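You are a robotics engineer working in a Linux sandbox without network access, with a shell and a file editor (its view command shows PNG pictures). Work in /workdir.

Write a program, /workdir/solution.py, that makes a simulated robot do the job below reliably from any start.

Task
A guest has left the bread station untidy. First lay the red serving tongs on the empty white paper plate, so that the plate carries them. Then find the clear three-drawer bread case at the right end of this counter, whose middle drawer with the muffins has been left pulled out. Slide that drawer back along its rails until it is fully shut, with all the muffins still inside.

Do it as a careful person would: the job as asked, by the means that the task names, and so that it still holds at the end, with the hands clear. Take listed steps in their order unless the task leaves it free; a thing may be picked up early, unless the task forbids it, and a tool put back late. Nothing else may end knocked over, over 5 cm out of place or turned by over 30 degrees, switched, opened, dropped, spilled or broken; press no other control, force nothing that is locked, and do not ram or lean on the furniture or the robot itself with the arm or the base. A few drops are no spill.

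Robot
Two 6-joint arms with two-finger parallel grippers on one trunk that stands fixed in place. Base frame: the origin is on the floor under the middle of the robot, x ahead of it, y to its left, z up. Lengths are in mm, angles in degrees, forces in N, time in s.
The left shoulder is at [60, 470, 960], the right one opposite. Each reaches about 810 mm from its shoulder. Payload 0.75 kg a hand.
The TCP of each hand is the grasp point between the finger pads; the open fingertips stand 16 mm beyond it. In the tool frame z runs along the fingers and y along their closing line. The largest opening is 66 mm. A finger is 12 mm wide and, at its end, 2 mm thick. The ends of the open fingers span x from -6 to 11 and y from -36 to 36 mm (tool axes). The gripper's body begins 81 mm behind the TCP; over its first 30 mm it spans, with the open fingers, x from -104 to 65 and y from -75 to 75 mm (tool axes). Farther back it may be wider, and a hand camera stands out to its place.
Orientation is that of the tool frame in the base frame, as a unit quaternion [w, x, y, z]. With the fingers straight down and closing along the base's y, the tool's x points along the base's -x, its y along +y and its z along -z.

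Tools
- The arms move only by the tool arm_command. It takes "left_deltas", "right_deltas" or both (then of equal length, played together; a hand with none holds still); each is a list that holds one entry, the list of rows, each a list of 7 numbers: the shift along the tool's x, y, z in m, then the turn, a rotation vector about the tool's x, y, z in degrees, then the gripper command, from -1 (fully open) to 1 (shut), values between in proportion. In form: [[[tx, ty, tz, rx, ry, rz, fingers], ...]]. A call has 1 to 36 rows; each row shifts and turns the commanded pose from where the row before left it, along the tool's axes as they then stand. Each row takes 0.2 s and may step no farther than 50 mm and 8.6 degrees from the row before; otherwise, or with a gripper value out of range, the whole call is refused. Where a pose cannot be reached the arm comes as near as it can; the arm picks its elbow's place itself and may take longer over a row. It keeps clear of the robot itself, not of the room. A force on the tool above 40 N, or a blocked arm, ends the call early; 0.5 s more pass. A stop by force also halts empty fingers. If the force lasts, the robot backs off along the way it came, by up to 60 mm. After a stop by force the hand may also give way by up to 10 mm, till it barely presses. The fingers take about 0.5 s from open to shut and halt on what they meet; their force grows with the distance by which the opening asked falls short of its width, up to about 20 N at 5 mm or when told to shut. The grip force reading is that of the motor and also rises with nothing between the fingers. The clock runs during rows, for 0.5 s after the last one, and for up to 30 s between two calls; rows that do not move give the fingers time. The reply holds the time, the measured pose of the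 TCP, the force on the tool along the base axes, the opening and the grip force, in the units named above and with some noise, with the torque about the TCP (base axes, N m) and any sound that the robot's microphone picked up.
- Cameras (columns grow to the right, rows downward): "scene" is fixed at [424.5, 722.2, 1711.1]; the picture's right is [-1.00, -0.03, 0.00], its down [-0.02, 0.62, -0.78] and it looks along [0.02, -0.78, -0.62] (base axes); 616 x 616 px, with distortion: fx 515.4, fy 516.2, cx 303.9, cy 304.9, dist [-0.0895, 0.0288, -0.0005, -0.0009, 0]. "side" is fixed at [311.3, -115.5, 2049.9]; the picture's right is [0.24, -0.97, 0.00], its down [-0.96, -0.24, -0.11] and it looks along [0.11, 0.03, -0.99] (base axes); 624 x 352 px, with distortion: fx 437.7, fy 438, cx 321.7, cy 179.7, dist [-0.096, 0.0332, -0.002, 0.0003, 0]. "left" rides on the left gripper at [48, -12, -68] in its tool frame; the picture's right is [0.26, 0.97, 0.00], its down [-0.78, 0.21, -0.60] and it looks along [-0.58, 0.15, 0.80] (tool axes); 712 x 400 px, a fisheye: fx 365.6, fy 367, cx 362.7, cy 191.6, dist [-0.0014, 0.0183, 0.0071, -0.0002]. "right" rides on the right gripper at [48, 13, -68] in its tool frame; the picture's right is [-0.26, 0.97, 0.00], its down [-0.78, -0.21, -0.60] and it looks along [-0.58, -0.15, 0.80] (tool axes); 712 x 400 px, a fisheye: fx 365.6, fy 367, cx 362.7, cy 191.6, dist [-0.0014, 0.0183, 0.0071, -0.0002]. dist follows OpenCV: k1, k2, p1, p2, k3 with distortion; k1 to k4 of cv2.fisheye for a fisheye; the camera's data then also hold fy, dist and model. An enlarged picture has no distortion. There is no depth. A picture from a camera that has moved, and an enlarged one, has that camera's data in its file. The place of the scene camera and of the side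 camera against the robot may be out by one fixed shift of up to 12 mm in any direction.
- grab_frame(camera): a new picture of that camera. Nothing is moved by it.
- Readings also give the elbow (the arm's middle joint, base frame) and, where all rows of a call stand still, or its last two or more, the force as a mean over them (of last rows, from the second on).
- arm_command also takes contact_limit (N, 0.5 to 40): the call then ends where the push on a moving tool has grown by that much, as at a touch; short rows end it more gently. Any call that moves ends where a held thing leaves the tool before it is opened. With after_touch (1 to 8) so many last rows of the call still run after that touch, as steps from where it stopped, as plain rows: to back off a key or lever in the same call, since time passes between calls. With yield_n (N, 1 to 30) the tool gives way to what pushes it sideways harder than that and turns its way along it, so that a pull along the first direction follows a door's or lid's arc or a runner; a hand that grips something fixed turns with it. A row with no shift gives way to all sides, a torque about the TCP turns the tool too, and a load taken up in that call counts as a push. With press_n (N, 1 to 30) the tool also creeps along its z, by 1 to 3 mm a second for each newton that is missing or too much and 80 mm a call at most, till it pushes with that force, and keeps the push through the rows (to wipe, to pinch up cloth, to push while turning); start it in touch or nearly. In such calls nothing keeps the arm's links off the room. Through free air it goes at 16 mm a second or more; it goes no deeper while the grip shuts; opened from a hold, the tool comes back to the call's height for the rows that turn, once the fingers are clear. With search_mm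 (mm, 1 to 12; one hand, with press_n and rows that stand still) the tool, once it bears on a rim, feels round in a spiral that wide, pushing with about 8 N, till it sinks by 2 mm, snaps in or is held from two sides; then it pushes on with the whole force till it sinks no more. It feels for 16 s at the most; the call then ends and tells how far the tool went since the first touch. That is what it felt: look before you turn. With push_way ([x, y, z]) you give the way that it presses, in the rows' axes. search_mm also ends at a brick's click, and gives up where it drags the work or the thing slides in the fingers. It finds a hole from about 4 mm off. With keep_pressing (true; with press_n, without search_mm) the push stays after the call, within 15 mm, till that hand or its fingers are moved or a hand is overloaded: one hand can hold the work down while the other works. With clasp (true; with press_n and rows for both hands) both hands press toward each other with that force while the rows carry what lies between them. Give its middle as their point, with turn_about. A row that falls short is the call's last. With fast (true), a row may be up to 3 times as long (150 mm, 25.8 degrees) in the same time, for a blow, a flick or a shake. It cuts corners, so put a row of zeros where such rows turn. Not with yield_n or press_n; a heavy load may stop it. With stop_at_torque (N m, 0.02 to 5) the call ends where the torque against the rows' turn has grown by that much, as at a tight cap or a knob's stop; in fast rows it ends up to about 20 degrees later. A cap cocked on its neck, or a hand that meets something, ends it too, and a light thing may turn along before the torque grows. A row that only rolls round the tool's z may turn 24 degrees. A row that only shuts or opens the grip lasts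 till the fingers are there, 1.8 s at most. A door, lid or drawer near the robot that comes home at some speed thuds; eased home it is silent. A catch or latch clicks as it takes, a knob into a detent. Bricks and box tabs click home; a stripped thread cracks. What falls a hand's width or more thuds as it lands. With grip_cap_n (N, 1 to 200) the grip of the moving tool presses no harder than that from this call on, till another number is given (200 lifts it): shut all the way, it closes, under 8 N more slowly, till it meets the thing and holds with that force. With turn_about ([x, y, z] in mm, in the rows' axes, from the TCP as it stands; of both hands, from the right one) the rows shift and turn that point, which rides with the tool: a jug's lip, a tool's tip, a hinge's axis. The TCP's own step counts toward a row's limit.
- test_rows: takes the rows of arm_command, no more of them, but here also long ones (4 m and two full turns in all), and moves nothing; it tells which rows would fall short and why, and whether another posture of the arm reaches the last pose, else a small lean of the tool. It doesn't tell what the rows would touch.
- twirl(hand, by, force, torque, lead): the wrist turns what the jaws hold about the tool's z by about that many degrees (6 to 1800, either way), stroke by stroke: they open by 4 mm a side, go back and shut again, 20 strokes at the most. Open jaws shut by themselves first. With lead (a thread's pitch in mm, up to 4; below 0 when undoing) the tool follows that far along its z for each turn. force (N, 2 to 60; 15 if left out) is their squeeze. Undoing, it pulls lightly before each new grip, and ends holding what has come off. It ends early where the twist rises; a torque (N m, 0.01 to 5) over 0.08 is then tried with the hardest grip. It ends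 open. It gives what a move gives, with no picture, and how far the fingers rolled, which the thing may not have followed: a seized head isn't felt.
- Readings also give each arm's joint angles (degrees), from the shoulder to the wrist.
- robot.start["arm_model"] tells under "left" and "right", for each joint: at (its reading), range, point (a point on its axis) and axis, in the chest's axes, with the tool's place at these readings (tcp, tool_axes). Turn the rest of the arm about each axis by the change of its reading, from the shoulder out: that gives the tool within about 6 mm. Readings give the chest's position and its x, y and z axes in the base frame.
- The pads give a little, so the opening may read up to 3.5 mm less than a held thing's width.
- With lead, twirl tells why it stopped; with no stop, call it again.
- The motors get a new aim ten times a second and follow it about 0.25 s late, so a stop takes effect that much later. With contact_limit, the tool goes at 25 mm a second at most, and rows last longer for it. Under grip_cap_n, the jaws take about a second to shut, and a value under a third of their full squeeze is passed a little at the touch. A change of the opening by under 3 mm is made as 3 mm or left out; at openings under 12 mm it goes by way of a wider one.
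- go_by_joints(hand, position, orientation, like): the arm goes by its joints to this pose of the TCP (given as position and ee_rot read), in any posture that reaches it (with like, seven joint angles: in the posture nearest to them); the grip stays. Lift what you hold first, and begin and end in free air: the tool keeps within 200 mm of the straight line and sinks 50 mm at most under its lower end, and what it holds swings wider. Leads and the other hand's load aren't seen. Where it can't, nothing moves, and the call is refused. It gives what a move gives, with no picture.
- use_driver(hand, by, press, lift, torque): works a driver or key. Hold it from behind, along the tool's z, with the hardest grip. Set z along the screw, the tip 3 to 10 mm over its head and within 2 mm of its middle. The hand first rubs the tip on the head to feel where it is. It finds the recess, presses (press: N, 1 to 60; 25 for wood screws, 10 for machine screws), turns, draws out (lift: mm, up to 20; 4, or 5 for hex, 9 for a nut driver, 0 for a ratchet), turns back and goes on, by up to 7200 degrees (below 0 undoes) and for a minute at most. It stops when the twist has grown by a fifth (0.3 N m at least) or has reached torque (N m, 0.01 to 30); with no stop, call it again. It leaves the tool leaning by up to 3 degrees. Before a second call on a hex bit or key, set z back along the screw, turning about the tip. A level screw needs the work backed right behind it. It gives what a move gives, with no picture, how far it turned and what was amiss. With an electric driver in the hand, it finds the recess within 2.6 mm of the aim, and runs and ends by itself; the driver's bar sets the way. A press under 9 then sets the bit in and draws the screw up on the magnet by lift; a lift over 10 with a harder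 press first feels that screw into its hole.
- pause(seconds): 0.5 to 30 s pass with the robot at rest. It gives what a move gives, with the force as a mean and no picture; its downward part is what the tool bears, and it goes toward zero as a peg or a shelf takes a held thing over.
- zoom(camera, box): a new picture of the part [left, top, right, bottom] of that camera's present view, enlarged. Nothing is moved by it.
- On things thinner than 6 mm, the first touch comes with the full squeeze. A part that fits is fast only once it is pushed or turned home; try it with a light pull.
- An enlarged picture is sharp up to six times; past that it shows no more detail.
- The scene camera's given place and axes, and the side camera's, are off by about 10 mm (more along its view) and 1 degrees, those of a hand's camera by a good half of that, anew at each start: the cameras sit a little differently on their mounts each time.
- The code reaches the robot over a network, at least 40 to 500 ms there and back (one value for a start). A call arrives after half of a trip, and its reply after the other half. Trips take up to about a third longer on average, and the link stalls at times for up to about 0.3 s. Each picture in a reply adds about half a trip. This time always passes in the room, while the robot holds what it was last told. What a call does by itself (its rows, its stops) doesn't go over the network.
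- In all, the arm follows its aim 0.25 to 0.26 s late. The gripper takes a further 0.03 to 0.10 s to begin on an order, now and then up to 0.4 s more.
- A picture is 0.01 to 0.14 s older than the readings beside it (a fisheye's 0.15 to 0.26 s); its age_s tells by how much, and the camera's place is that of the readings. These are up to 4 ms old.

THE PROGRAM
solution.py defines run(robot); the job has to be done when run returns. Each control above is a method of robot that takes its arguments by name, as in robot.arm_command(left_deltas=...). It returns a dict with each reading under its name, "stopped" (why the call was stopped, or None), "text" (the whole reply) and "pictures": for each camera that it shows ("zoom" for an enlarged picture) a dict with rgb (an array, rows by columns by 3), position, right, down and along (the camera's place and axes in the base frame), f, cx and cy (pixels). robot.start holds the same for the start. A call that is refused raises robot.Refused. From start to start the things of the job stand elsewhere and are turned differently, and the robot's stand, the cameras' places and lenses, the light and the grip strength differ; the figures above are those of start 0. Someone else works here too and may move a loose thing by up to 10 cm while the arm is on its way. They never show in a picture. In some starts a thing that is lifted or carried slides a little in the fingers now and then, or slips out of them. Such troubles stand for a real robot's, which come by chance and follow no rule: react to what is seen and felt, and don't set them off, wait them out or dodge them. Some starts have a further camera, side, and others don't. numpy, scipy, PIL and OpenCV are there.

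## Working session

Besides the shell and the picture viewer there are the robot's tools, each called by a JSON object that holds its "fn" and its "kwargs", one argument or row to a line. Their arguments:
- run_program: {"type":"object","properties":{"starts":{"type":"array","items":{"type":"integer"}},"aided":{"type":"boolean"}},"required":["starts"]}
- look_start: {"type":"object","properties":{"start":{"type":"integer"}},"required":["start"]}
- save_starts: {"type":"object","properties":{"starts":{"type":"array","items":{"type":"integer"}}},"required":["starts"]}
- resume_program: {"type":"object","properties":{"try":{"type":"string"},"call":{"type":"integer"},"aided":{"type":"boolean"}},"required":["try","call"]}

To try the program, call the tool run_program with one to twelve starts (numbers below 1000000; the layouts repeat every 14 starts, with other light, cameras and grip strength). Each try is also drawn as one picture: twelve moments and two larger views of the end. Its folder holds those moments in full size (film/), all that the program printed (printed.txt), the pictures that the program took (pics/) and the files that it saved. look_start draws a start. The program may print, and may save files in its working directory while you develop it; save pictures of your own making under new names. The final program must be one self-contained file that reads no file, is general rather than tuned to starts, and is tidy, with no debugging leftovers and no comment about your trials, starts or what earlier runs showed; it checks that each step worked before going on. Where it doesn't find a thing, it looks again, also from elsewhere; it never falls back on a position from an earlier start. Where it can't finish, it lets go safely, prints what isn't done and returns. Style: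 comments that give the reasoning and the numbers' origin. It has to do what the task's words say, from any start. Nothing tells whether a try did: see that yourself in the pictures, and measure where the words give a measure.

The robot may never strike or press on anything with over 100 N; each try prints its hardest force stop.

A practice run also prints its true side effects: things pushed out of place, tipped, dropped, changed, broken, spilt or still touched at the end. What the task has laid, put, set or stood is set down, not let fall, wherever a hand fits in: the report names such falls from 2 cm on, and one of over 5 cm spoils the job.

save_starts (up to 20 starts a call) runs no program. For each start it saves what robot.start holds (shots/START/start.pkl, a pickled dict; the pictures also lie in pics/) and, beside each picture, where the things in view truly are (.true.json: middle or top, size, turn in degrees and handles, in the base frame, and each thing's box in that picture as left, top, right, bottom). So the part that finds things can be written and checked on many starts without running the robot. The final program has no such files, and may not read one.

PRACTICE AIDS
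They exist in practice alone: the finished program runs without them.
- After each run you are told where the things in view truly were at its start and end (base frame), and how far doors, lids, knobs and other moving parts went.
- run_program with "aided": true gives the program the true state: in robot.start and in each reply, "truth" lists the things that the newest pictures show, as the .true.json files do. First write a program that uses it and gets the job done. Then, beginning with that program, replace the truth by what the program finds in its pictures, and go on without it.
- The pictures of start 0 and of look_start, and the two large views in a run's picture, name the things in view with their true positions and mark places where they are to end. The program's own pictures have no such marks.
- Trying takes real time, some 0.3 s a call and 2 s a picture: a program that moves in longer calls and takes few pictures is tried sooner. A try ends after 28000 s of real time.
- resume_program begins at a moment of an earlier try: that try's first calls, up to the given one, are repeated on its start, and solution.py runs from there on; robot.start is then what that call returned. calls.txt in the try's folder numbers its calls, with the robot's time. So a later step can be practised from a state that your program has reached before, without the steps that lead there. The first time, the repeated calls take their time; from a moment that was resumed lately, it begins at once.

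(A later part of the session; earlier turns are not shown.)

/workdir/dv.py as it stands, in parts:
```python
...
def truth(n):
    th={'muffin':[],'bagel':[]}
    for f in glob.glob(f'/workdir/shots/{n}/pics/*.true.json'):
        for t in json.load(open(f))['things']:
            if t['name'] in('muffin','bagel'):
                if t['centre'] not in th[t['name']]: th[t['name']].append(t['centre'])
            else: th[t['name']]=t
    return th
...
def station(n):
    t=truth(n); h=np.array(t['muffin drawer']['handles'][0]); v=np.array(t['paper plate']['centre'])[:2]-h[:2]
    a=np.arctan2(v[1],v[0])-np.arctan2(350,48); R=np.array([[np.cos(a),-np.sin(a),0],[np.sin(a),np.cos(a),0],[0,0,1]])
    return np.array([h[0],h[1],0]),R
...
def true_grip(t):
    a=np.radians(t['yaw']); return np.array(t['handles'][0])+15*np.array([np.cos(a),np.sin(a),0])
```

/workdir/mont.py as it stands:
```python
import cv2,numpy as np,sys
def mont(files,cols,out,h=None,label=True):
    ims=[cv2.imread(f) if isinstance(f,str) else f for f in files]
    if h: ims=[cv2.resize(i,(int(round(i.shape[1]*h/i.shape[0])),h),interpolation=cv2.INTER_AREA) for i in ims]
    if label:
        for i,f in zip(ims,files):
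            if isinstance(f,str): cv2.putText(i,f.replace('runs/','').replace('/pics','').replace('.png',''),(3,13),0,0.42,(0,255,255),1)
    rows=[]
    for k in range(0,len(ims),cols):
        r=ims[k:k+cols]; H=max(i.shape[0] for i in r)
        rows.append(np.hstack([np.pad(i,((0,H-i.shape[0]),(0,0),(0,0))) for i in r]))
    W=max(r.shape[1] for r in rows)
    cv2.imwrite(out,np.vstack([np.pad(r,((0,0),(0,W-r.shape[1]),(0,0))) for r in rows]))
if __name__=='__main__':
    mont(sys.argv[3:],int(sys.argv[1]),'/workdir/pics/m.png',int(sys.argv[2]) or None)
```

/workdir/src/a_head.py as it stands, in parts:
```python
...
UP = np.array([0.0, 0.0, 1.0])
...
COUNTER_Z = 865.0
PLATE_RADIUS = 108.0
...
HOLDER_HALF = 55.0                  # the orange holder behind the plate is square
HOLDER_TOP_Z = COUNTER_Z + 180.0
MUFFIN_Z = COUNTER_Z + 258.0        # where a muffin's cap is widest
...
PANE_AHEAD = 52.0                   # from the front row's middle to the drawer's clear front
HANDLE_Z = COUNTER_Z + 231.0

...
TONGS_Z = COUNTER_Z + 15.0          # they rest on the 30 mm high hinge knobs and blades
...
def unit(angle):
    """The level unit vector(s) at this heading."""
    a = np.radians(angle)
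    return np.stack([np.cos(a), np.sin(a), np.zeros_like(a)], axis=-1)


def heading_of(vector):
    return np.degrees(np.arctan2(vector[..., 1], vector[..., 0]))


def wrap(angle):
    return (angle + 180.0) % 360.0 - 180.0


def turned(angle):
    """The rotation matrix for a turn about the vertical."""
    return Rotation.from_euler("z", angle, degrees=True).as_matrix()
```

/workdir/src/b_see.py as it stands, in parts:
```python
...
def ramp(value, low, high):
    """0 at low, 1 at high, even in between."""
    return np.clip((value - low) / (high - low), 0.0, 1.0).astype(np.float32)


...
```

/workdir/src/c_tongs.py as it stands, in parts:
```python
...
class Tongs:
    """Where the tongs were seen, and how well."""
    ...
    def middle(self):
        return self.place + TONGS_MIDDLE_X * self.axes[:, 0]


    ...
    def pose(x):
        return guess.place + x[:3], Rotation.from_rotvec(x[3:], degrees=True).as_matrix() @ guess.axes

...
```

```bash
cd /workdir && sed -i 's/HOLDER_TOP_Z = COUNTER_Z + 180.0/HOLDER_TOP_Z = COUNTER_Z + 200.0/' src/a_head.py && cat > src/f_plan.py <<'EOF'
# ---------------------------------------------------------------------------------------------
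# Planning
#
# A pose is (x, y, z, heading, tilt): the fingers close level, across the heading, and point
# forward along it by the tilt from straight down. Headings aren't wrapped along a way, so that
# the wrist turns through the side on which it can.

SHOULDERS = {"left": np.array([60.0, 470.0, 960.0]), "right": np.array([60.0, -470.0, 960.0])}
UPPER_ARM, FOREARM, WRIST_TO_TCP = 306.0, 300.0, 200.0      # from the arm model's joint points
WRIST_REACH = 596.0         # the elbow is then still bent by 20 degrees

# Balls (x, y, z, radius) in the tool frame that cover the hand above its fingertips: the fingers,
# the body, the camera, the bracket opposite it and the wrist.
HAND_BALLS = np.array([(0, 34, 0, 14), (0, -34, 0, 14), (0, 40, -45, 26), (0, -40, -45, 26),
                       (0, 45, -100, 38), (0, -45, -100, 38), (40, 0, -88, 30), (-82, 0, -118, 42),
                       (0, 0, -155, 45), (0, 0, -200, 45)], float)

TILTS = (0.0, 10.0, 20.0, 27.0, 34.0, 40.0)     # beyond 40 the camera would touch the tongs
GRIP_ABOVE = 4.0            # TCP over the tongs' axis: the fingertips end 3 mm above the counter
LOOK_HEIGHTS = (115.0, 70.0, 38.0)      # from 38 mm over the grip, the fingertips clear the tongs
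CARRY_HEIGHT = 45.0         # 28 mm over the plate's rim, and a fall from there stays under 5 cm
ON_PLATE_Z = TONGS_Z + 14.0


def tool_axes(poses):
    """The tool's x, y and z axes, as the columns of a matrix for each pose."""
    ahead, tilt = unit(poses[..., 3]), np.radians(poses[..., 4:5])
    z = ahead * np.sin(tilt) - UP * np.cos(tilt)
    y = np.cross(UP, ahead)
    return np.stack([np.cross(y, z), y, z], axis=-1)


def pose_at(place, heading, tilt):
    heading = np.asarray(heading, float)[..., None]
    shape = np.broadcast_shapes(np.shape(place)[:-1], heading.shape[:-1])
    return np.concatenate([np.broadcast_to(place, shape + (3,)), np.broadcast_to(heading, shape + (1,)),
                           np.full(shape + (1,), tilt)], axis=-1)


def raised(poses, height, back=0.0):
    """The poses lifted by height and drawn back against their heading."""
    poses = np.array(poses, float)
    poses[..., :3] += height * UP - back * unit(poses[..., 3])
    return poses


def above(grip, height):
    """A pose on the way down to a grip; the higher ones stand back, so the camera sees the grip."""
    slope = np.tan(np.radians(grip[..., 4:5] + 15.0))
    return raised(grip, height, max(height - LOOK_HEIGHTS[-1], 0.0) * slope)


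def bearing(side, place):
    return heading_of(np.asarray(place)[..., :3] - SHOULDERS[side])


def tucked(side, angle):
    """The start pose, swung round the shoulder: high, and short of everything on the counter."""
    return pose_at(SHOULDERS[side] + 240.0 * unit(angle) + 197.0 * UP, angle, 0.0)


def facing(side, place, heading):
    """The heading, give or take whole turns, that lies nearest to the arm's bearing."""
    return bearing(side, place) + wrap(heading - bearing(side, place))


def between(a, b, step):
    """Evenly spaced poses after a, up to b; a degree counts as 3 mm."""
    count = int(np.ceil(max(np.linalg.norm((b - a) * [1, 1, 1, 3, 3]) / step, 1)))
    return np.linspace(a, b, count + 1)[1:]


def room(side, poses, station, laden=False):
    """The least margin at each pose: to things, to the end of the reach and to the wrist's limits.

    Margins are scaled so that 20 is comfortable for each kind, and 0 is the limit.
    """
    axes = tool_axes(poses)
    place, y, z = poses[..., :3], axes[..., 1], axes[..., 2]
    wrist = place - WRIST_TO_TCP * z
    span = wrist - SHOULDERS[side]
    length = np.linalg.norm(span, axis=-1, keepdims=True)
    normal = unit(heading_of(span) + 90)
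    along = (UPPER_ARM ** 2 - FOREARM ** 2 + length ** 2) / (2 * length)
    rise = np.sqrt(np.maximum(UPPER_ARM ** 2 - along ** 2, 0))
    elbow = SHOULDERS[side] + (along * span + rise * np.cross(span, normal)) / length
    forearm = (wrist - elbow) / np.linalg.norm(wrist - elbow, axis=-1, keepdims=True)
    pivot = np.cross(forearm, z)
    pivot /= np.linalg.norm(pivot, axis=-1, keepdims=True) + 1e-9

    def angle(a, b):
        return np.degrees(np.arccos(np.clip((a * b).sum(axis=-1), -1, 1)))

    # The wrist bends to 126 degrees and is awkward when nearly straight; its two rolls end at 175.
    bend = angle(forearm, z)
    margins = [WRIST_REACH - length[..., 0], 2 * (bend - 18), 2 * (120 - bend), 110 - angle(pivot, normal),
               160 - angle(pivot, y), 150 - np.abs(poses[..., 3] - heading_of(span))]

    balls = [place[..., None, :] + HAND_BALLS[:, :3] @ axes.swapaxes(-1, -2),
             wrist[..., None, :] - np.array([[80.0], [160.0], [240.0]]) * forearm[..., None, :]]
    radii = [HAND_BALLS[:, 3], [40.0] * 3]
    if laden:
        # Shut tongs, 155 mm either way so that it doesn't matter which end is ahead.
        balls.append(place[..., None, :] + np.linspace(-140, 140, 9)[:, None] * unit(poses[..., None, 3]))
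        radii.append([15.0] * 9)
        # Their weight stays well over the counter, should they slip out.
        margins.append(station.local(place)[..., 0] - 40.0)
    points, radii = station.local(np.concatenate(balls, axis=-2)), np.concatenate(radii)
    for low, high in station.obstacles():
        gap = np.linalg.norm(np.maximum(np.maximum(low - points, points - high), 0), axis=-1) - radii
        margins.append(0.6 * (gap.min(axis=-1) - 5.0))
    return np.min(margins, axis=0)


def worth(margin):
    """More room is better, but hardly any longer once there is enough."""
    return np.minimum(margin, 22.0) + 0.05 * np.clip(margin - 22.0, 0.0, 40.0)


def grip_room(side, grips, station, laden=False):
    """The room at these grips and all the way down to them."""
    way = np.stack([above(grips, height) for height in (0.0,) + LOOK_HEIGHTS])
    margin = room(side, way, station).min(axis=0)
    if laden:
        margin = np.minimum(margin, room(side, raised(grips, CARRY_HEIGHT - 14.0), station, True))
    return margin


@dataclass
class Leg:
    """One arm takes the tongs, carries them and lays them down."""
    score: float
    side: str
    way: np.ndarray         # the poses at the grip, at a point on the way and at the end
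    onto_plate: bool


def best_leg(station, tongs, places, headings, onward, choices):
    """The roomiest leg from the tongs to one of the goals.

    A goal is a place and a heading of the TCP; onward is the room that it leaves for the next leg.
    choices lists the (side, heading, tilt) of the grips to try.
    """
    ranked = []
    for side, heading, tilt in choices:
        grip = pose_at(tongs.place + GRIP_ABOVE * UP, facing(side, tongs.place, heading), tilt)
        ends = pose_at(places, facing(side, places, headings), tilt)
        at_grip, at_ends = grip_room(side, grip, station), np.minimum(grip_room(side, ends, station, True), onward)
        # Among equals, take the shortest turn and way, and a middling tilt.
        cost = 0.02 * np.abs(ends[:, 3] - grip[3]) + 0.01 * np.linalg.norm(ends[:, :2] - grip[:2], axis=1)
        scores = worth(np.minimum(at_grip, at_ends)) + 0.3 * worth(np.maximum(at_grip, at_ends))
        scores = scores - cost - 0.05 * abs(tilt - 20.0)
        ranked += [(scores[i], min(at_grip, at_ends[i]), side, grip, ends[i]) for i in np.argsort(-scores)[:8]]

    best = None
    for score, margin, side, grip, end in sorted(ranked, key=lambda r: -r[0]):
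        if best is not None and score <= best[0]:
            break
        ...
EOF
echo
```

```text
(no output)
```

```bash
cd /workdir && ls runs/005_start0/pics/*.png && python3 mont.py 2 400 $(ls runs/005_start0/pics/*right.png | sed -n '2p;3p;5p;7p;8p;9p')
```

```text
runs/005_start0/pics/000_left.png
runs/005_start0/pics/000_right.png
runs/005_start0/pics/000_scene.png
runs/005_start0/pics/000_side.png
runs/005_start0/pics/002_right.png
runs/005_start0/pics/004_right.png
runs/005_start0/pics/007_right.png
runs/005_start0/pics/009_right.png
runs/005_start0/pics/010_zoom.png
runs/005_start0/pics/011_zoom.png
runs/005_start0/pics/022_zoom.png
runs/005_start0/pics/030_zoom.png
runs/005_start0/pics/040_right.png
runs/005_start0/pics/041_zoom.png
runs/005_start0/pics/044_right.png
runs/005_start0/pics/047_right.png
runs/005_start0/pics/048_zoom.png
runs/005_start0/pics/049_zoom.png
```

View /workdir/pics/m.png

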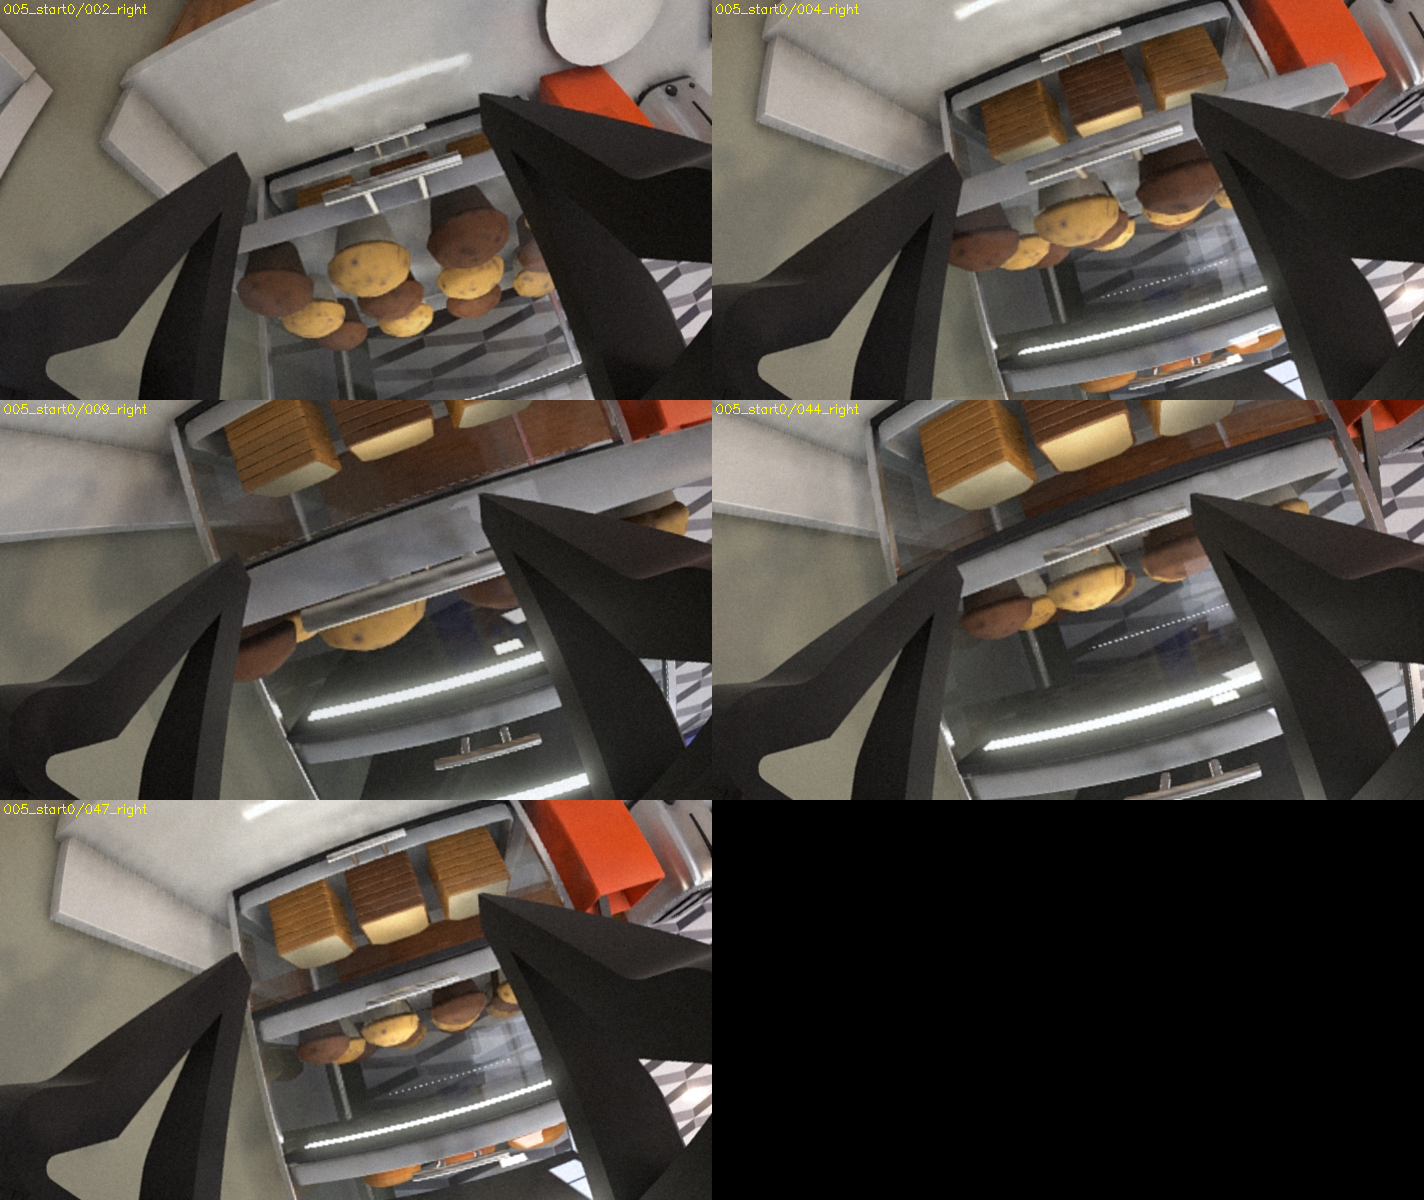

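```bash
cd /workdir && python3 - <<'EOF'
s=open('src/f_plan.py').read()
s=s[:s.index('def worth(margin):')]
s+='''def worry(margin):
    """What a margin costs: 1 at the limit, next to nothing from 30 on."""
    return np.exp(-np.maximum(margin, -100.0) / 10.0)


def grip_room(side, grips, station, laden=False):
    """The room at these grips and all the way to them from the tucked pose."""
    way = [above(grips, height) for height in (0.0,) + LOOK_HEIGHTS]
    start = tucked(side, bearing(side, way[-1]))
    way += [way[-1] + share * (start - way[-1]) for share in (0.2, 0.4, 0.7)]
    margin = room(side, np.stack(way), station).min(axis=0)
    if laden:
        margin = np.minimum(margin, room(side, grips, station, True))
    return margin


def best_way(side, start, end, station):
    """(room, via) of the best way for the held tongs: straight or bent, turning early or late."""
    vias = []
    for share in (0.0, 0.35, 0.7):
        on_line = start + share * (end - start)
        for depth in (station.local(on_line[:3])[0], 75.0, 120.0):
            place = on_line[:3] + (depth - station.local(on_line[:3])[0]) * unit(station.heading)
            vias += [pose_at(place, start[3] + turn * (end[3] - start[3]), start[4]) for turn in (share, 0.0, 1.0)]
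    ways = np.concatenate([np.linspace(start, vias, 9), np.linspace(vias, end, 9)])
    margins = room(side, ways, station, True)
    # Where the tongs were found close to something, that counts only once they could be clear of it.
    gone = np.linalg.norm((ways - start) * [1, 1, 1, 3, 3], axis=-1)
    margins = (margins + max(10.0 - margins[0, 0], 0.0) * ramp(gone, 100.0, 0.0)).min(axis=0)
    detour = np.linalg.norm(np.diff(ways[..., :4], axis=0), axis=-1).sum(axis=0)
    best = np.argmin(worry(margins) + 0.001 * detour)
    return margins[best], vias[best]


@dataclass
class Leg:
    """One arm takes the tongs, carries them and lays them down."""
    cost: float
    margin: float
    side: str
    grip: np.ndarray
    end: np.ndarray
    onto_plate: bool


def best_leg(station, tongs, grips, places, headings, onward=None):
    """The best leg from the tongs to one of these places and headings of the TCP.

    grips lists the (side, heading, tilt) to try. onward is, for places on the counter, the room
    that each one leaves for a further leg to the plate.
    """
    rest = np.full(len(headings), 100.0) if onward is None else onward
    legs = []
    for side, heading, tilt in grips:
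        grip = pose_at(tongs.place + GRIP_ABOVE * UP, facing(side, tongs.place, heading), tilt)
        ends = pose_at(places, facing(side, places, headings), tilt)
        at_grip, at_ends = grip_room(side, grip, station), grip_room(side, ends, station, True)
        # Among equals, take the shortest turn and way, and a middling tilt.
        costs = (worry(at_grip) + worry(at_ends) + worry(rest) + 0.004 * abs(tilt - 20.0)
                 + np.abs(ends - grip)[:, [0, 1, 3]] @ [0.0005, 0.0005, 0.002])
        legs += [Leg(costs[i], min(at_grip, at_ends[i], rest[i]), side, grip, ends[i], onward is None)
                 for i in np.argsort(costs)[:6]]

    # The way between can only add to the cost, so it is worked out for the cheapest legs alone.
    best = None
    for leg in sorted(legs, key=lambda leg: leg.cost):
        if best and leg.cost >= best.cost:
            break
        margin, _ = best_way(leg.side, raised(leg.grip, CARRY_HEIGHT), carried(leg.end), station)
        leg.cost, leg.margin = leg.cost + worry(margin), min(leg.margin, margin)
        if not best or leg.cost < best.cost:
            best = leg
    return best


def carried(pose):
    """The pose at the height at which the tongs are carried."""
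    return raised(pose, TONGS_Z + GRIP_ABOVE + CARRY_HEIGHT - pose[2])


def over_plate(station):
    """The places and headings of the TCP that lay the tongs' weight on the plate's middle."""
    headings = np.arange(-180.0, 180.0, 10.0)
    return np.tile([*(station.plate + station.shift)[:2], ON_PLATE_Z + GRIP_ABOVE], (len(headings), 1)), headings


def plan_leg(station, tongs, grips=None):
    """The next leg: onto the plate, or, where no arm reaches both, to a free spot for another grip."""
    grips = grips or [(side, tongs.heading + flip, tilt) for side in SHOULDERS for flip in (0, 180) for tilt in TILTS]
    places, headings = over_plate(station)
    direct = best_leg(station, tongs, grips, places, headings)
    if direct.margin >= 3.0:
        return direct

    depth, along, turn = (a.ravel() for a in np.meshgrid(
        (75.0, 115.0, 155.0), np.arange(140.0, 420.0, 35.0), np.arange(-180.0, 180.0, 15.0)))
    plate = station.local(places[0])
    spots = station.placed(np.stack([depth, plate[1] + along, np.full_like(depth, TONGS_Z + GRIP_ABOVE)], axis=-1))
    # Open, the tongs are up to 75 mm wide; they are to lie 25 mm clear of the plate.
    axis = spots + np.linspace(-120, 120, 7)[:, None, None] * unit(turn)
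    free = np.linalg.norm((axis - places[0])[..., :2], axis=-1).min(axis=0) > PLATE_RADIUS + 60
    spots, turn = spots[free], turn[free]
    onward = np.full(len(turn), -100.0)
    for side in SHOULDERS:
        for tilt in TILTS:
            at_plate = grip_room(side, pose_at(places, facing(side, places, headings), tilt), station, True).max()
            for flip in (0, 180):
                at_spots = grip_room(side, pose_at(spots, facing(side, spots, turn + flip), tilt), station)
                # The tongs come to lie a centimetre or two off the spot.
                onward = np.maximum(onward, np.minimum(at_plate, at_spots - 15.0))
    relay = best_leg(station, tongs, grips, spots, turn, onward)
    return relay if relay.margin > direct.margin + 5.0 else direct


'''
open('src/f_plan.py','w').write(s)
EOF
cat > src/e_station.py <<'EOF'
# ---------------------------------------------------------------------------------------------
# The station as a whole

@dataclass
class Station:
    """What one picture showed, as its camera places it. Adding shift gives the arms' places."""
    camera: str
    edge: np.ndarray        # a point on the counter's front edge
    heading: float          # into the counter, and so along the drawer's rails
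    plate: np.ndarray
    holder: np.ndarray
    muffins: np.ndarray     # the middle of their front row
    shift: np.ndarray

    def local(self, points):
        """Points of the arms' frame as depth behind the edge, way along it to the left, and height."""
        return (points - self.shift - self.edge * [1, 1, 0]) @ turned(self.heading)

    def placed(self, local):
        return local @ turned(self.heading).T + self.edge * [1, 1, 0] + self.shift

    def obstacles(self):
        """Boxes, as their low and high corners in the counter's frame."""
        holder, (depth, middle, _) = self.local(self.holder + self.shift), self.local(self.muffins + self.shift)
        pane, half = depth - PANE_AHEAD - 6.0, HOLDER_HALF + 3.0
        return [np.array(box) for box in (
            [(285, -3000, 0), (900, 3000, COUNTER_Z + 195)],                                    # the toasters
            [(holder[0] - half, holder[1] - half, 0), (900, holder[1] + half, COUNTER_Z + 310)],  # with its utensils
            [(CASE_DEPTH, middle - 220, 0), (900, middle + 220, 2000)],                         # the case
            [(pane, middle - 205, HANDLE_Z - 45), (900, middle + 205, HANDLE_Z + 150)],         # the drawer
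            [(pane - 40, middle - 60, HANDLE_Z - 12), (900, middle + 60, HANDLE_Z + 12)])]      # its handle


EOF
sed -i 's/^HANDLE_Z = COUNTER_Z + 231.0/HANDLE_Z = COUNTER_Z + 231.0\nCASE_DEPTH = 248.0                  # from the counter'"'"'s edge to the case'"'"'s front/' src/a_head.py
cat > t11.py <<'EOF'
from dv import *
import time,sys
exec(''.join(open(f).read() for f in sorted(glob.glob('src/[a-f]_*.py'))))
np.set_printoptions(precision=0,suppress=True,linewidth=200)
def true_station(n):
    T=truth(n); o,R=station(n); hd=np.degrees(np.arctan2(R[1,0],R[0,0])); f=lambda *p:o+R@np.array(p,float)
    st=Station('scene',f(-63,350,865),hd,f(48,350,882),f(218,300,865),f(88,0,1123),np.zeros(3))
    return st,Tongs(true_grip(T['roll tongs']),turned(T['roll tongs']['yaw']))
if __name__=='__main__':
  rng=np.random.default_rng(0)
  for n in range(14):
    st,t=true_station(n); t0=time.time(); L=plan_leg(st,t)
    m,via=best_way(L.side,raised(L.grip,45),carried(L.end),st)
    print(n,L.side,L.onto_plate,'cost %.2f margin %.0f'%(L.cost,L.margin),L.grip,via,L.end,'g %.0f w %.0f e %.0f'%(grip_room(L.side,L.grip,st),m,grip_room(L.side,L.end,st,True)),'%.1fs'%(time.time()-t0))
    if not L.onto_plate:
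        t=Tongs(L.end[:3]-4*UP,turned(L.end[3])); L=plan_leg(st,t)
        print('   ->',L.side,L.onto_plate,'cost %.2f margin %.0f'%(L.cost,L.margin),L.grip,L.end)
EOF
python3 t11.py
```

```text
0 left True cost 0.89 margin 9 [533. 264. 884.  15.  40.] [481.  79. 929. -52.  40.] [516.  -1. 898. -80.  40.] g 41 w 9 e 27 0.2s
1 left True cost 0.95 margin 6 [511. 205. 884.  24.  34.] [454. 136. 929. -70.  34.] [498.  18. 898. -70.  34.] g 60 w 6 e 33 0.2s
2 left True cost 1.12 margin 7 [609. 200. 884.  -6.  40.] [530. 132. 929. -60.  40.] [564.   3. 898. -60.  40.] g 26 w 7 e 13 0.1s
3 left True cost 1.08 margin 12 [430. 279. 881. -36.  27.] [441. 165. 927. -60.  27.] [460. -46. 898. -60.  27.] g 13 w 14 e 12 0.1s
4 left True cost 0.43 margin 28 [ 497.  286.  884. -108.   34.] [ 497.  286.  929. -108.   34.] [481. -13. 898. -80.  34.] g 28 w 31 e 30 0.1s
5 left True cost 0.88 margin 15 [ 494.  225.  884. -116.   40.] [504. 133. 929. -96.  40.] [522. -40. 898. -60.  40.] g 15 w 18 e 18 0.1s
6 left True cost 1.06 margin 8 [501. 301. 884.  40.  34.] [435. 196. 929.  -6.  34.] [490.  22. 898. -90.  34.] g 50 w 8 e 19 0.2s
7 left False cost 1.12 margin 10 [530.  10. 884.  -6.  40.] [530.  10. 929.  -6.  40.] [470. -23. 884.  -0.  40.] g 21 w 10 e 17 0.9s
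   -> right True cost 0.66 margin 12 [470. -23. 884.  -0.  27.] [ 492. -200.  898.   30.   27.]
8 left True cost 1.00 margin 10 [524. 194. 884. -27.  27.] [453. 117. 929. -39.  27.] [488. -25. 898. -60.  27.] g 34 w 10 e 10 0.1s
9 left True cost 0.40 margin 23 [471. 307. 884. -38.  20.] [475. 209. 929. -70.  20.] [482.  29. 898. -70.  20.] g 40 w 25 e 23 0.1s
10 left True cost 1.49 margin 7 [525. 180. 884. -48.  40.] [513.  92. 929. -70.  40.] [491. -72. 898. -70.  40.] g 7 w 11 e 9 0.1s
11 left True cost 0.41 margin 26 [ 452.  261.  884. -123.   20.] [ 459.  183.  929. -104.   20.] [473.  38. 898. -70.  20.] g 33 w 26 e 26 0.1s
12 left True cost 0.82 margin 10 [497. 244. 884. -26.  27.] [500. 161. 929. -60.  27.] [506.   7. 898. -60.  27.] g 24 w 10 e 20 0.1s
13 left True cost 0.59 margin 19 [481. 271. 884. -98.  40.] [498. 170. 929. -88.  40.] [529. -19. 898. -70.  40.] g 47 w 21 e 19 0.1s
```

```bash
cd /workdir && cat > t12.py <<'EOF'
exec(open('t11.py').read().split("if __name__")[0])
src=open('src/f_plan.py').read()
i=src.index('def room('); j=src.index('def worry')
exec(src[i:j].replace('def room(','def room2(').replace('return np.min(margins, axis=0)','return np.array(margins).T'))
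print('reach bendlo bendhi q4 q6 dh [edge] toast holder case drawer handle')
for n in map(int,sys.argv[1:]):
    st,t=true_station(n); L=plan_leg(st,t); print(n,truth(n)['roll tongs'])
    a,b=raised(L.grip,45),carried(L.end); m,via=best_way(L.side,a,b,st)
    W=np.concatenate([np.linspace(a,via,4),np.linspace(via,b,4)[1:]])
    print(np.hstack([W,room2(L.side,W,st,True)]))
    for g in (L.grip,L.end):
        way=[above(g,h) for h in (0,)+LOOK_HEIGHTS]; s0=tucked(L.side,bearing(L.side,way[-1])); way+=[way[-1]+k*(s0-way[-1]) for k in(.2,.4,.7)]
        W=np.array(way); print(np.hstack([W,room2(L.side,W,st)]))
EOF
python3 t12.py 0 3 10
```

```text
reach bendlo bendhi q4 q6 dh [edge] toast holder case drawer handle
0 {'name': 'roll tongs', 'centre': [520.0, 246.0, 880.0], 'size': [269.0, 45.0, 30.0], 'yaw': -165.0, 'tilt': 0, 'foot_top_z': [865.0, 895.0], 'handles': [[547.0, 268.0, 880.0]], 'box': [100, 57, 220, 245]}
[[533. 264. 929.  15.  40. 156.  51. 153.  65.  82. 101.  84.   4. 122. 200. 186. 274.]
 [515. 203. 929.  -7.  40. 165.  26. 178.  71. 101. 120.  67.  11.  96. 179. 165. 252.]
 [498. 141. 929. -29.  40. 158.  10. 194.  94. 137. 140.  51.  30.  28. 112. 139. 226.]
 [481.  79. 929. -52.  40. 132.  16. 188.  94. 137. 139.  35.  61.  24.  67.  89. 170.]
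 [493.  53. 929. -61.  40. 101.  31. 173.  85. 122. 128.  47.  65.  28.  54.  74. 150.]
 [504.  26. 929. -71.  40.  66.  49. 155.  80. 112. 118.  59.  70.  33.  50.  65. 133.]
 [516.  -1. 929. -80.  40.  29.  72. 132.  78. 106. 108.  71.  59.  31.  54.  61. 118.]]
[[ 533.  264.  884.   15.   40.  166.   41.  163.   58.   73.  101.   76.  122.  200.  191.  280.]
 [ 426.  236.  999.   15.   40.  187.   79.  125.   67.   77.   87.  143.  153.  222.  180.  257.]
 [ 488.  252.  954.   15.   40.  175.   60.  144.   65.   79.   95.  104.  134.  207.  180.  265.]
 [ 533.  264.  922.   15.   40.  158.   49.  155.   64.   81.  101.   76.  122.  200.  186.  275.]
 [ 482.  286.  969.    7.   32.  182.   55.  149.   82.  105.  111.   99.  154.  230.  205.  290.]
 [ 432.  308. 1016.   -0.   24.  187.   78.  126.   97.  126.  121.  125.  180.  259.  228.  308.]
 [ 356.  341. 1086.  -12.   12.  168.  127.   77.  107.  147.  137.  167.  208.  285.  261.  340.]]
[[ 516.   -1.  898.  -80.   40.   35.   64.  140.   76.  103.  108.   59.   31.   91.   67.  155.]
 [ 497.  108. 1013.  -80.   40.   76.   82.  122.   75.   97.  100.   73.   76.  150.  131.  220.]
 [ 508.   44.  968.  -80.   40.   51.   74.  130.   76.  102.  105.   64.   47.  115.   93.  180.]
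 [ 516.   -1.  936.  -80.   40.   27.   74.  130.   79.  106.  108.   59.   31.   91.   66.  154.]
 [ 458.   59.  980.  -73.   32.   79.   72.  132.   89.  118.  117.   98.   76.  131.   92.  177.]
 [ 400.  119. 1024.  -66.   24.  114.   87.  117.   99.  132.  126.  138.  112.  170.  124.  206.]
 [ 314.  208. 1091.  -56.   12.  136.  129.   75.  108.  148.  138.  197.  168.  227.  177.  259.]]
3 {'name': 'roll tongs', 'centre': [453.0, 281.0, 878.0], 'size': [269.0, 45.0, 30.0], 'yaw': -36.0, 'tilt': 2, 'foot_top_z': [859.0, 897.0], 'handles': [[418.0, 288.0, 877.0]], 'box': [185, 1, 245, 88]}
[[430. 279. 926. -36.  27. 239.  30. 174. 101. 142. 139.  41.  42. 130. 214. 233. 321.]
 [434. 241. 926. -44.  27. 217.  34. 170.  98. 136. 134.  45.  48. 100. 184. 202. 291.]
 [437. 203. 927. -52.  27. 193.  39. 165.  95. 129. 129.  48.  54.  72. 155. 174. 262.]
 [441. 165. 927. -60.  27. 166.  46. 158.  92. 123. 124.  52.  62.  50. 130. 147. 235.]
 [447.  95. 928. -60.  27. 121.  52. 152.  98. 134. 131.  58.  58.  22.  90. 111. 196.]
 [454.  24. 928. -60.  27.  69.  64. 140. 102. 143. 137.  65.  54.  17.  53.  81. 159.]
 [460. -46. 929. -60.  27.  14.  87. 117. 105. 150. 141.  71.  50.  14.  29.  49. 125.]]
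[[ 430.  279.  881.  -36.   27.  254.   13.  191.   98.  139.  139.   85.  170.  253.  248.  336.]
 [ 374.  320.  996.  -36.   27.  260.   57.  147.  101.  141.  136.  126.  207.  288.  273.  359.]
 [ 407.  296.  951.  -36.   27.  253.   38.  166.  101.  142.  138.  100.  185.  267.  257.  344.]
 [ 430.  279.  919.  -36.   27.  241.   27.  177.  100.  142.  139.   85.  170.  253.  247.  334.]
 [ 399.  295.  967.  -34.   22.  233.   58.  146.  106.  149.  141.  100.  180.  262.  253.  340.]
 [ 367.  312. 1014.  -33.   16.  215.   89.  115.  108.  153.  144.  119.  191.  272.  259.  346.]
 [ 320.  336. 1086.  -30.    8.  178.  135.   69.  110.  157.  147.  152.  209.  289.  271.  361.]]
[[ 460.  -46.  898.  -60.   27.   21.   77.  127.  105.  149.  141.   69.   33.   74.   49.  138.]
 [ 425.   14. 1013.  -60.   27.   50.   89.  115.  105.  148.  140.   92.   57.  114.   85.  174.]
 [ 446.  -21.  968.  -60.   27.   30.   87.  117.  105.  149.  140.   77.   42.   90.   64.  151.]
 [ 460.  -46.  936.  -60.   27.   12.   90.  114.  105.  150.  141.   69.   33.   74.   49.  136.]
 [ 409.   19.  980.  -58.   22.   58.   91.  113.  107.  152.  143.   98.   61.  115.   82.  168.]
 [ 359.   85. 1024.  -57.   16.   93.  104.  100.  108.  154.  145.  130.   95.  157.  118.  204.]
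 [ 283.  182. 1091.  -55.    8.  126.  137.   67.  110.  157.  147.  180.  155.  219.  178.  263.]]
10 {'name': 'roll tongs', 'centre': [503.0, 183.0, 880.0], 'size': [269.0, 45.0, 30.0], 'yaw': 132.0, 'tilt': 0, 'foot_top_z': [865.0, 895.0], 'handles': [[535.0, 169.0, 880.0]], 'box': [112, 69, 162, 117]}
[[525. 180. 929. -48.  40. 153.  19. 185.  80. 117. 129.  81.  25.  79. 162. 185. 273.]
 [521. 151. 929. -55.  40. 137.  27. 177.  77. 110. 124.  79.  33.  54. 138. 162. 250.]
 [517. 121. 929. -63.  40. 118.  37. 167.  75. 105. 118.  78.  43.  33. 117. 140. 227.]
 [513.  92. 929. -70.  40.  97.  47. 157.  74. 100. 112.  77.  53.  21.  98. 120. 206.]
 [506.  37. 929. -70.  40.  73.  48. 156.  79. 110. 118.  75.  54.  17.  69.  94. 177.]
 [499. -18. 929. -70.  40.  44.  52. 152.  85. 120. 123.  73.  55.  18.  45.  74. 149.]
 [491. -72. 929. -70.  40.  11.  65. 139.  91. 130. 127.  71.  56.  21.  34.  62. 123.]]
[[ 525.  180.  884.  -48.   40.  163.    7.  197.   72.  107.  129.   73.  139.  222.  217.  305.]
 [ 451.  262.  999.  -48.   40.  218.   36.  168.   79.  112.  122.  122.  201.  281.  263.  349.]
 [ 494.  214.  954.  -48.   40.  185.   22.  182.   79.  114.  127.   94.  164.  246.  235.  322.]
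 [ 525.  180.  922.  -48.   40.  155.   17.  187.   79.  116.  129.   73.  139.  222.  217.  304.]
 [ 473.  213.  969.  -45.   32.  173.   41.  163.   96.  135.  134.  104.  157.  238.  226.  312.]
 [ 420.  245. 1016.  -42.   24.  177.   73.  131.  104.  146.  138.  134.  178.  257.  237.  323.]
 [ 342.  294. 1086.  -37.   12.  162.  126.   78.  109.  154.  144.  181.  213.  288.  261.  348.]]
[[ 491.  -72.  898.  -70.   40.   17.   56.  148.   90.  128.  127.   71.   38.   92.   66.  155.]
 [ 454.   31. 1013.  -70.   40.   80.   59.  145.   86.  121.  122.  100.   88.  156.  127.  214.]
 [ 476.  -29.  968.  -70.   40.   42.   59.  145.   89.  126.  126.   83.   56.  119.   91.  178.]
 [ 491.  -72.  936.  -70.   40.    9.   68.  136.   92.  131.  127.   71.   38.   92.   66.  153.]
 [ 435.   -1.  980.  -66.   32.   61.   69.  135.   98.  137.  132.  108.   79.  135.   97.  181.]
 [ 378.   70. 1024.  -63.   24.   98.   87.  117.  104.  145.  137.  147.  118.  178.  133.  215.]
 [ 294.  176. 1091.  -57.   12.  129.  129.   75.  109.  154.  144.  207.  181.  242.  194.  275.]]
```

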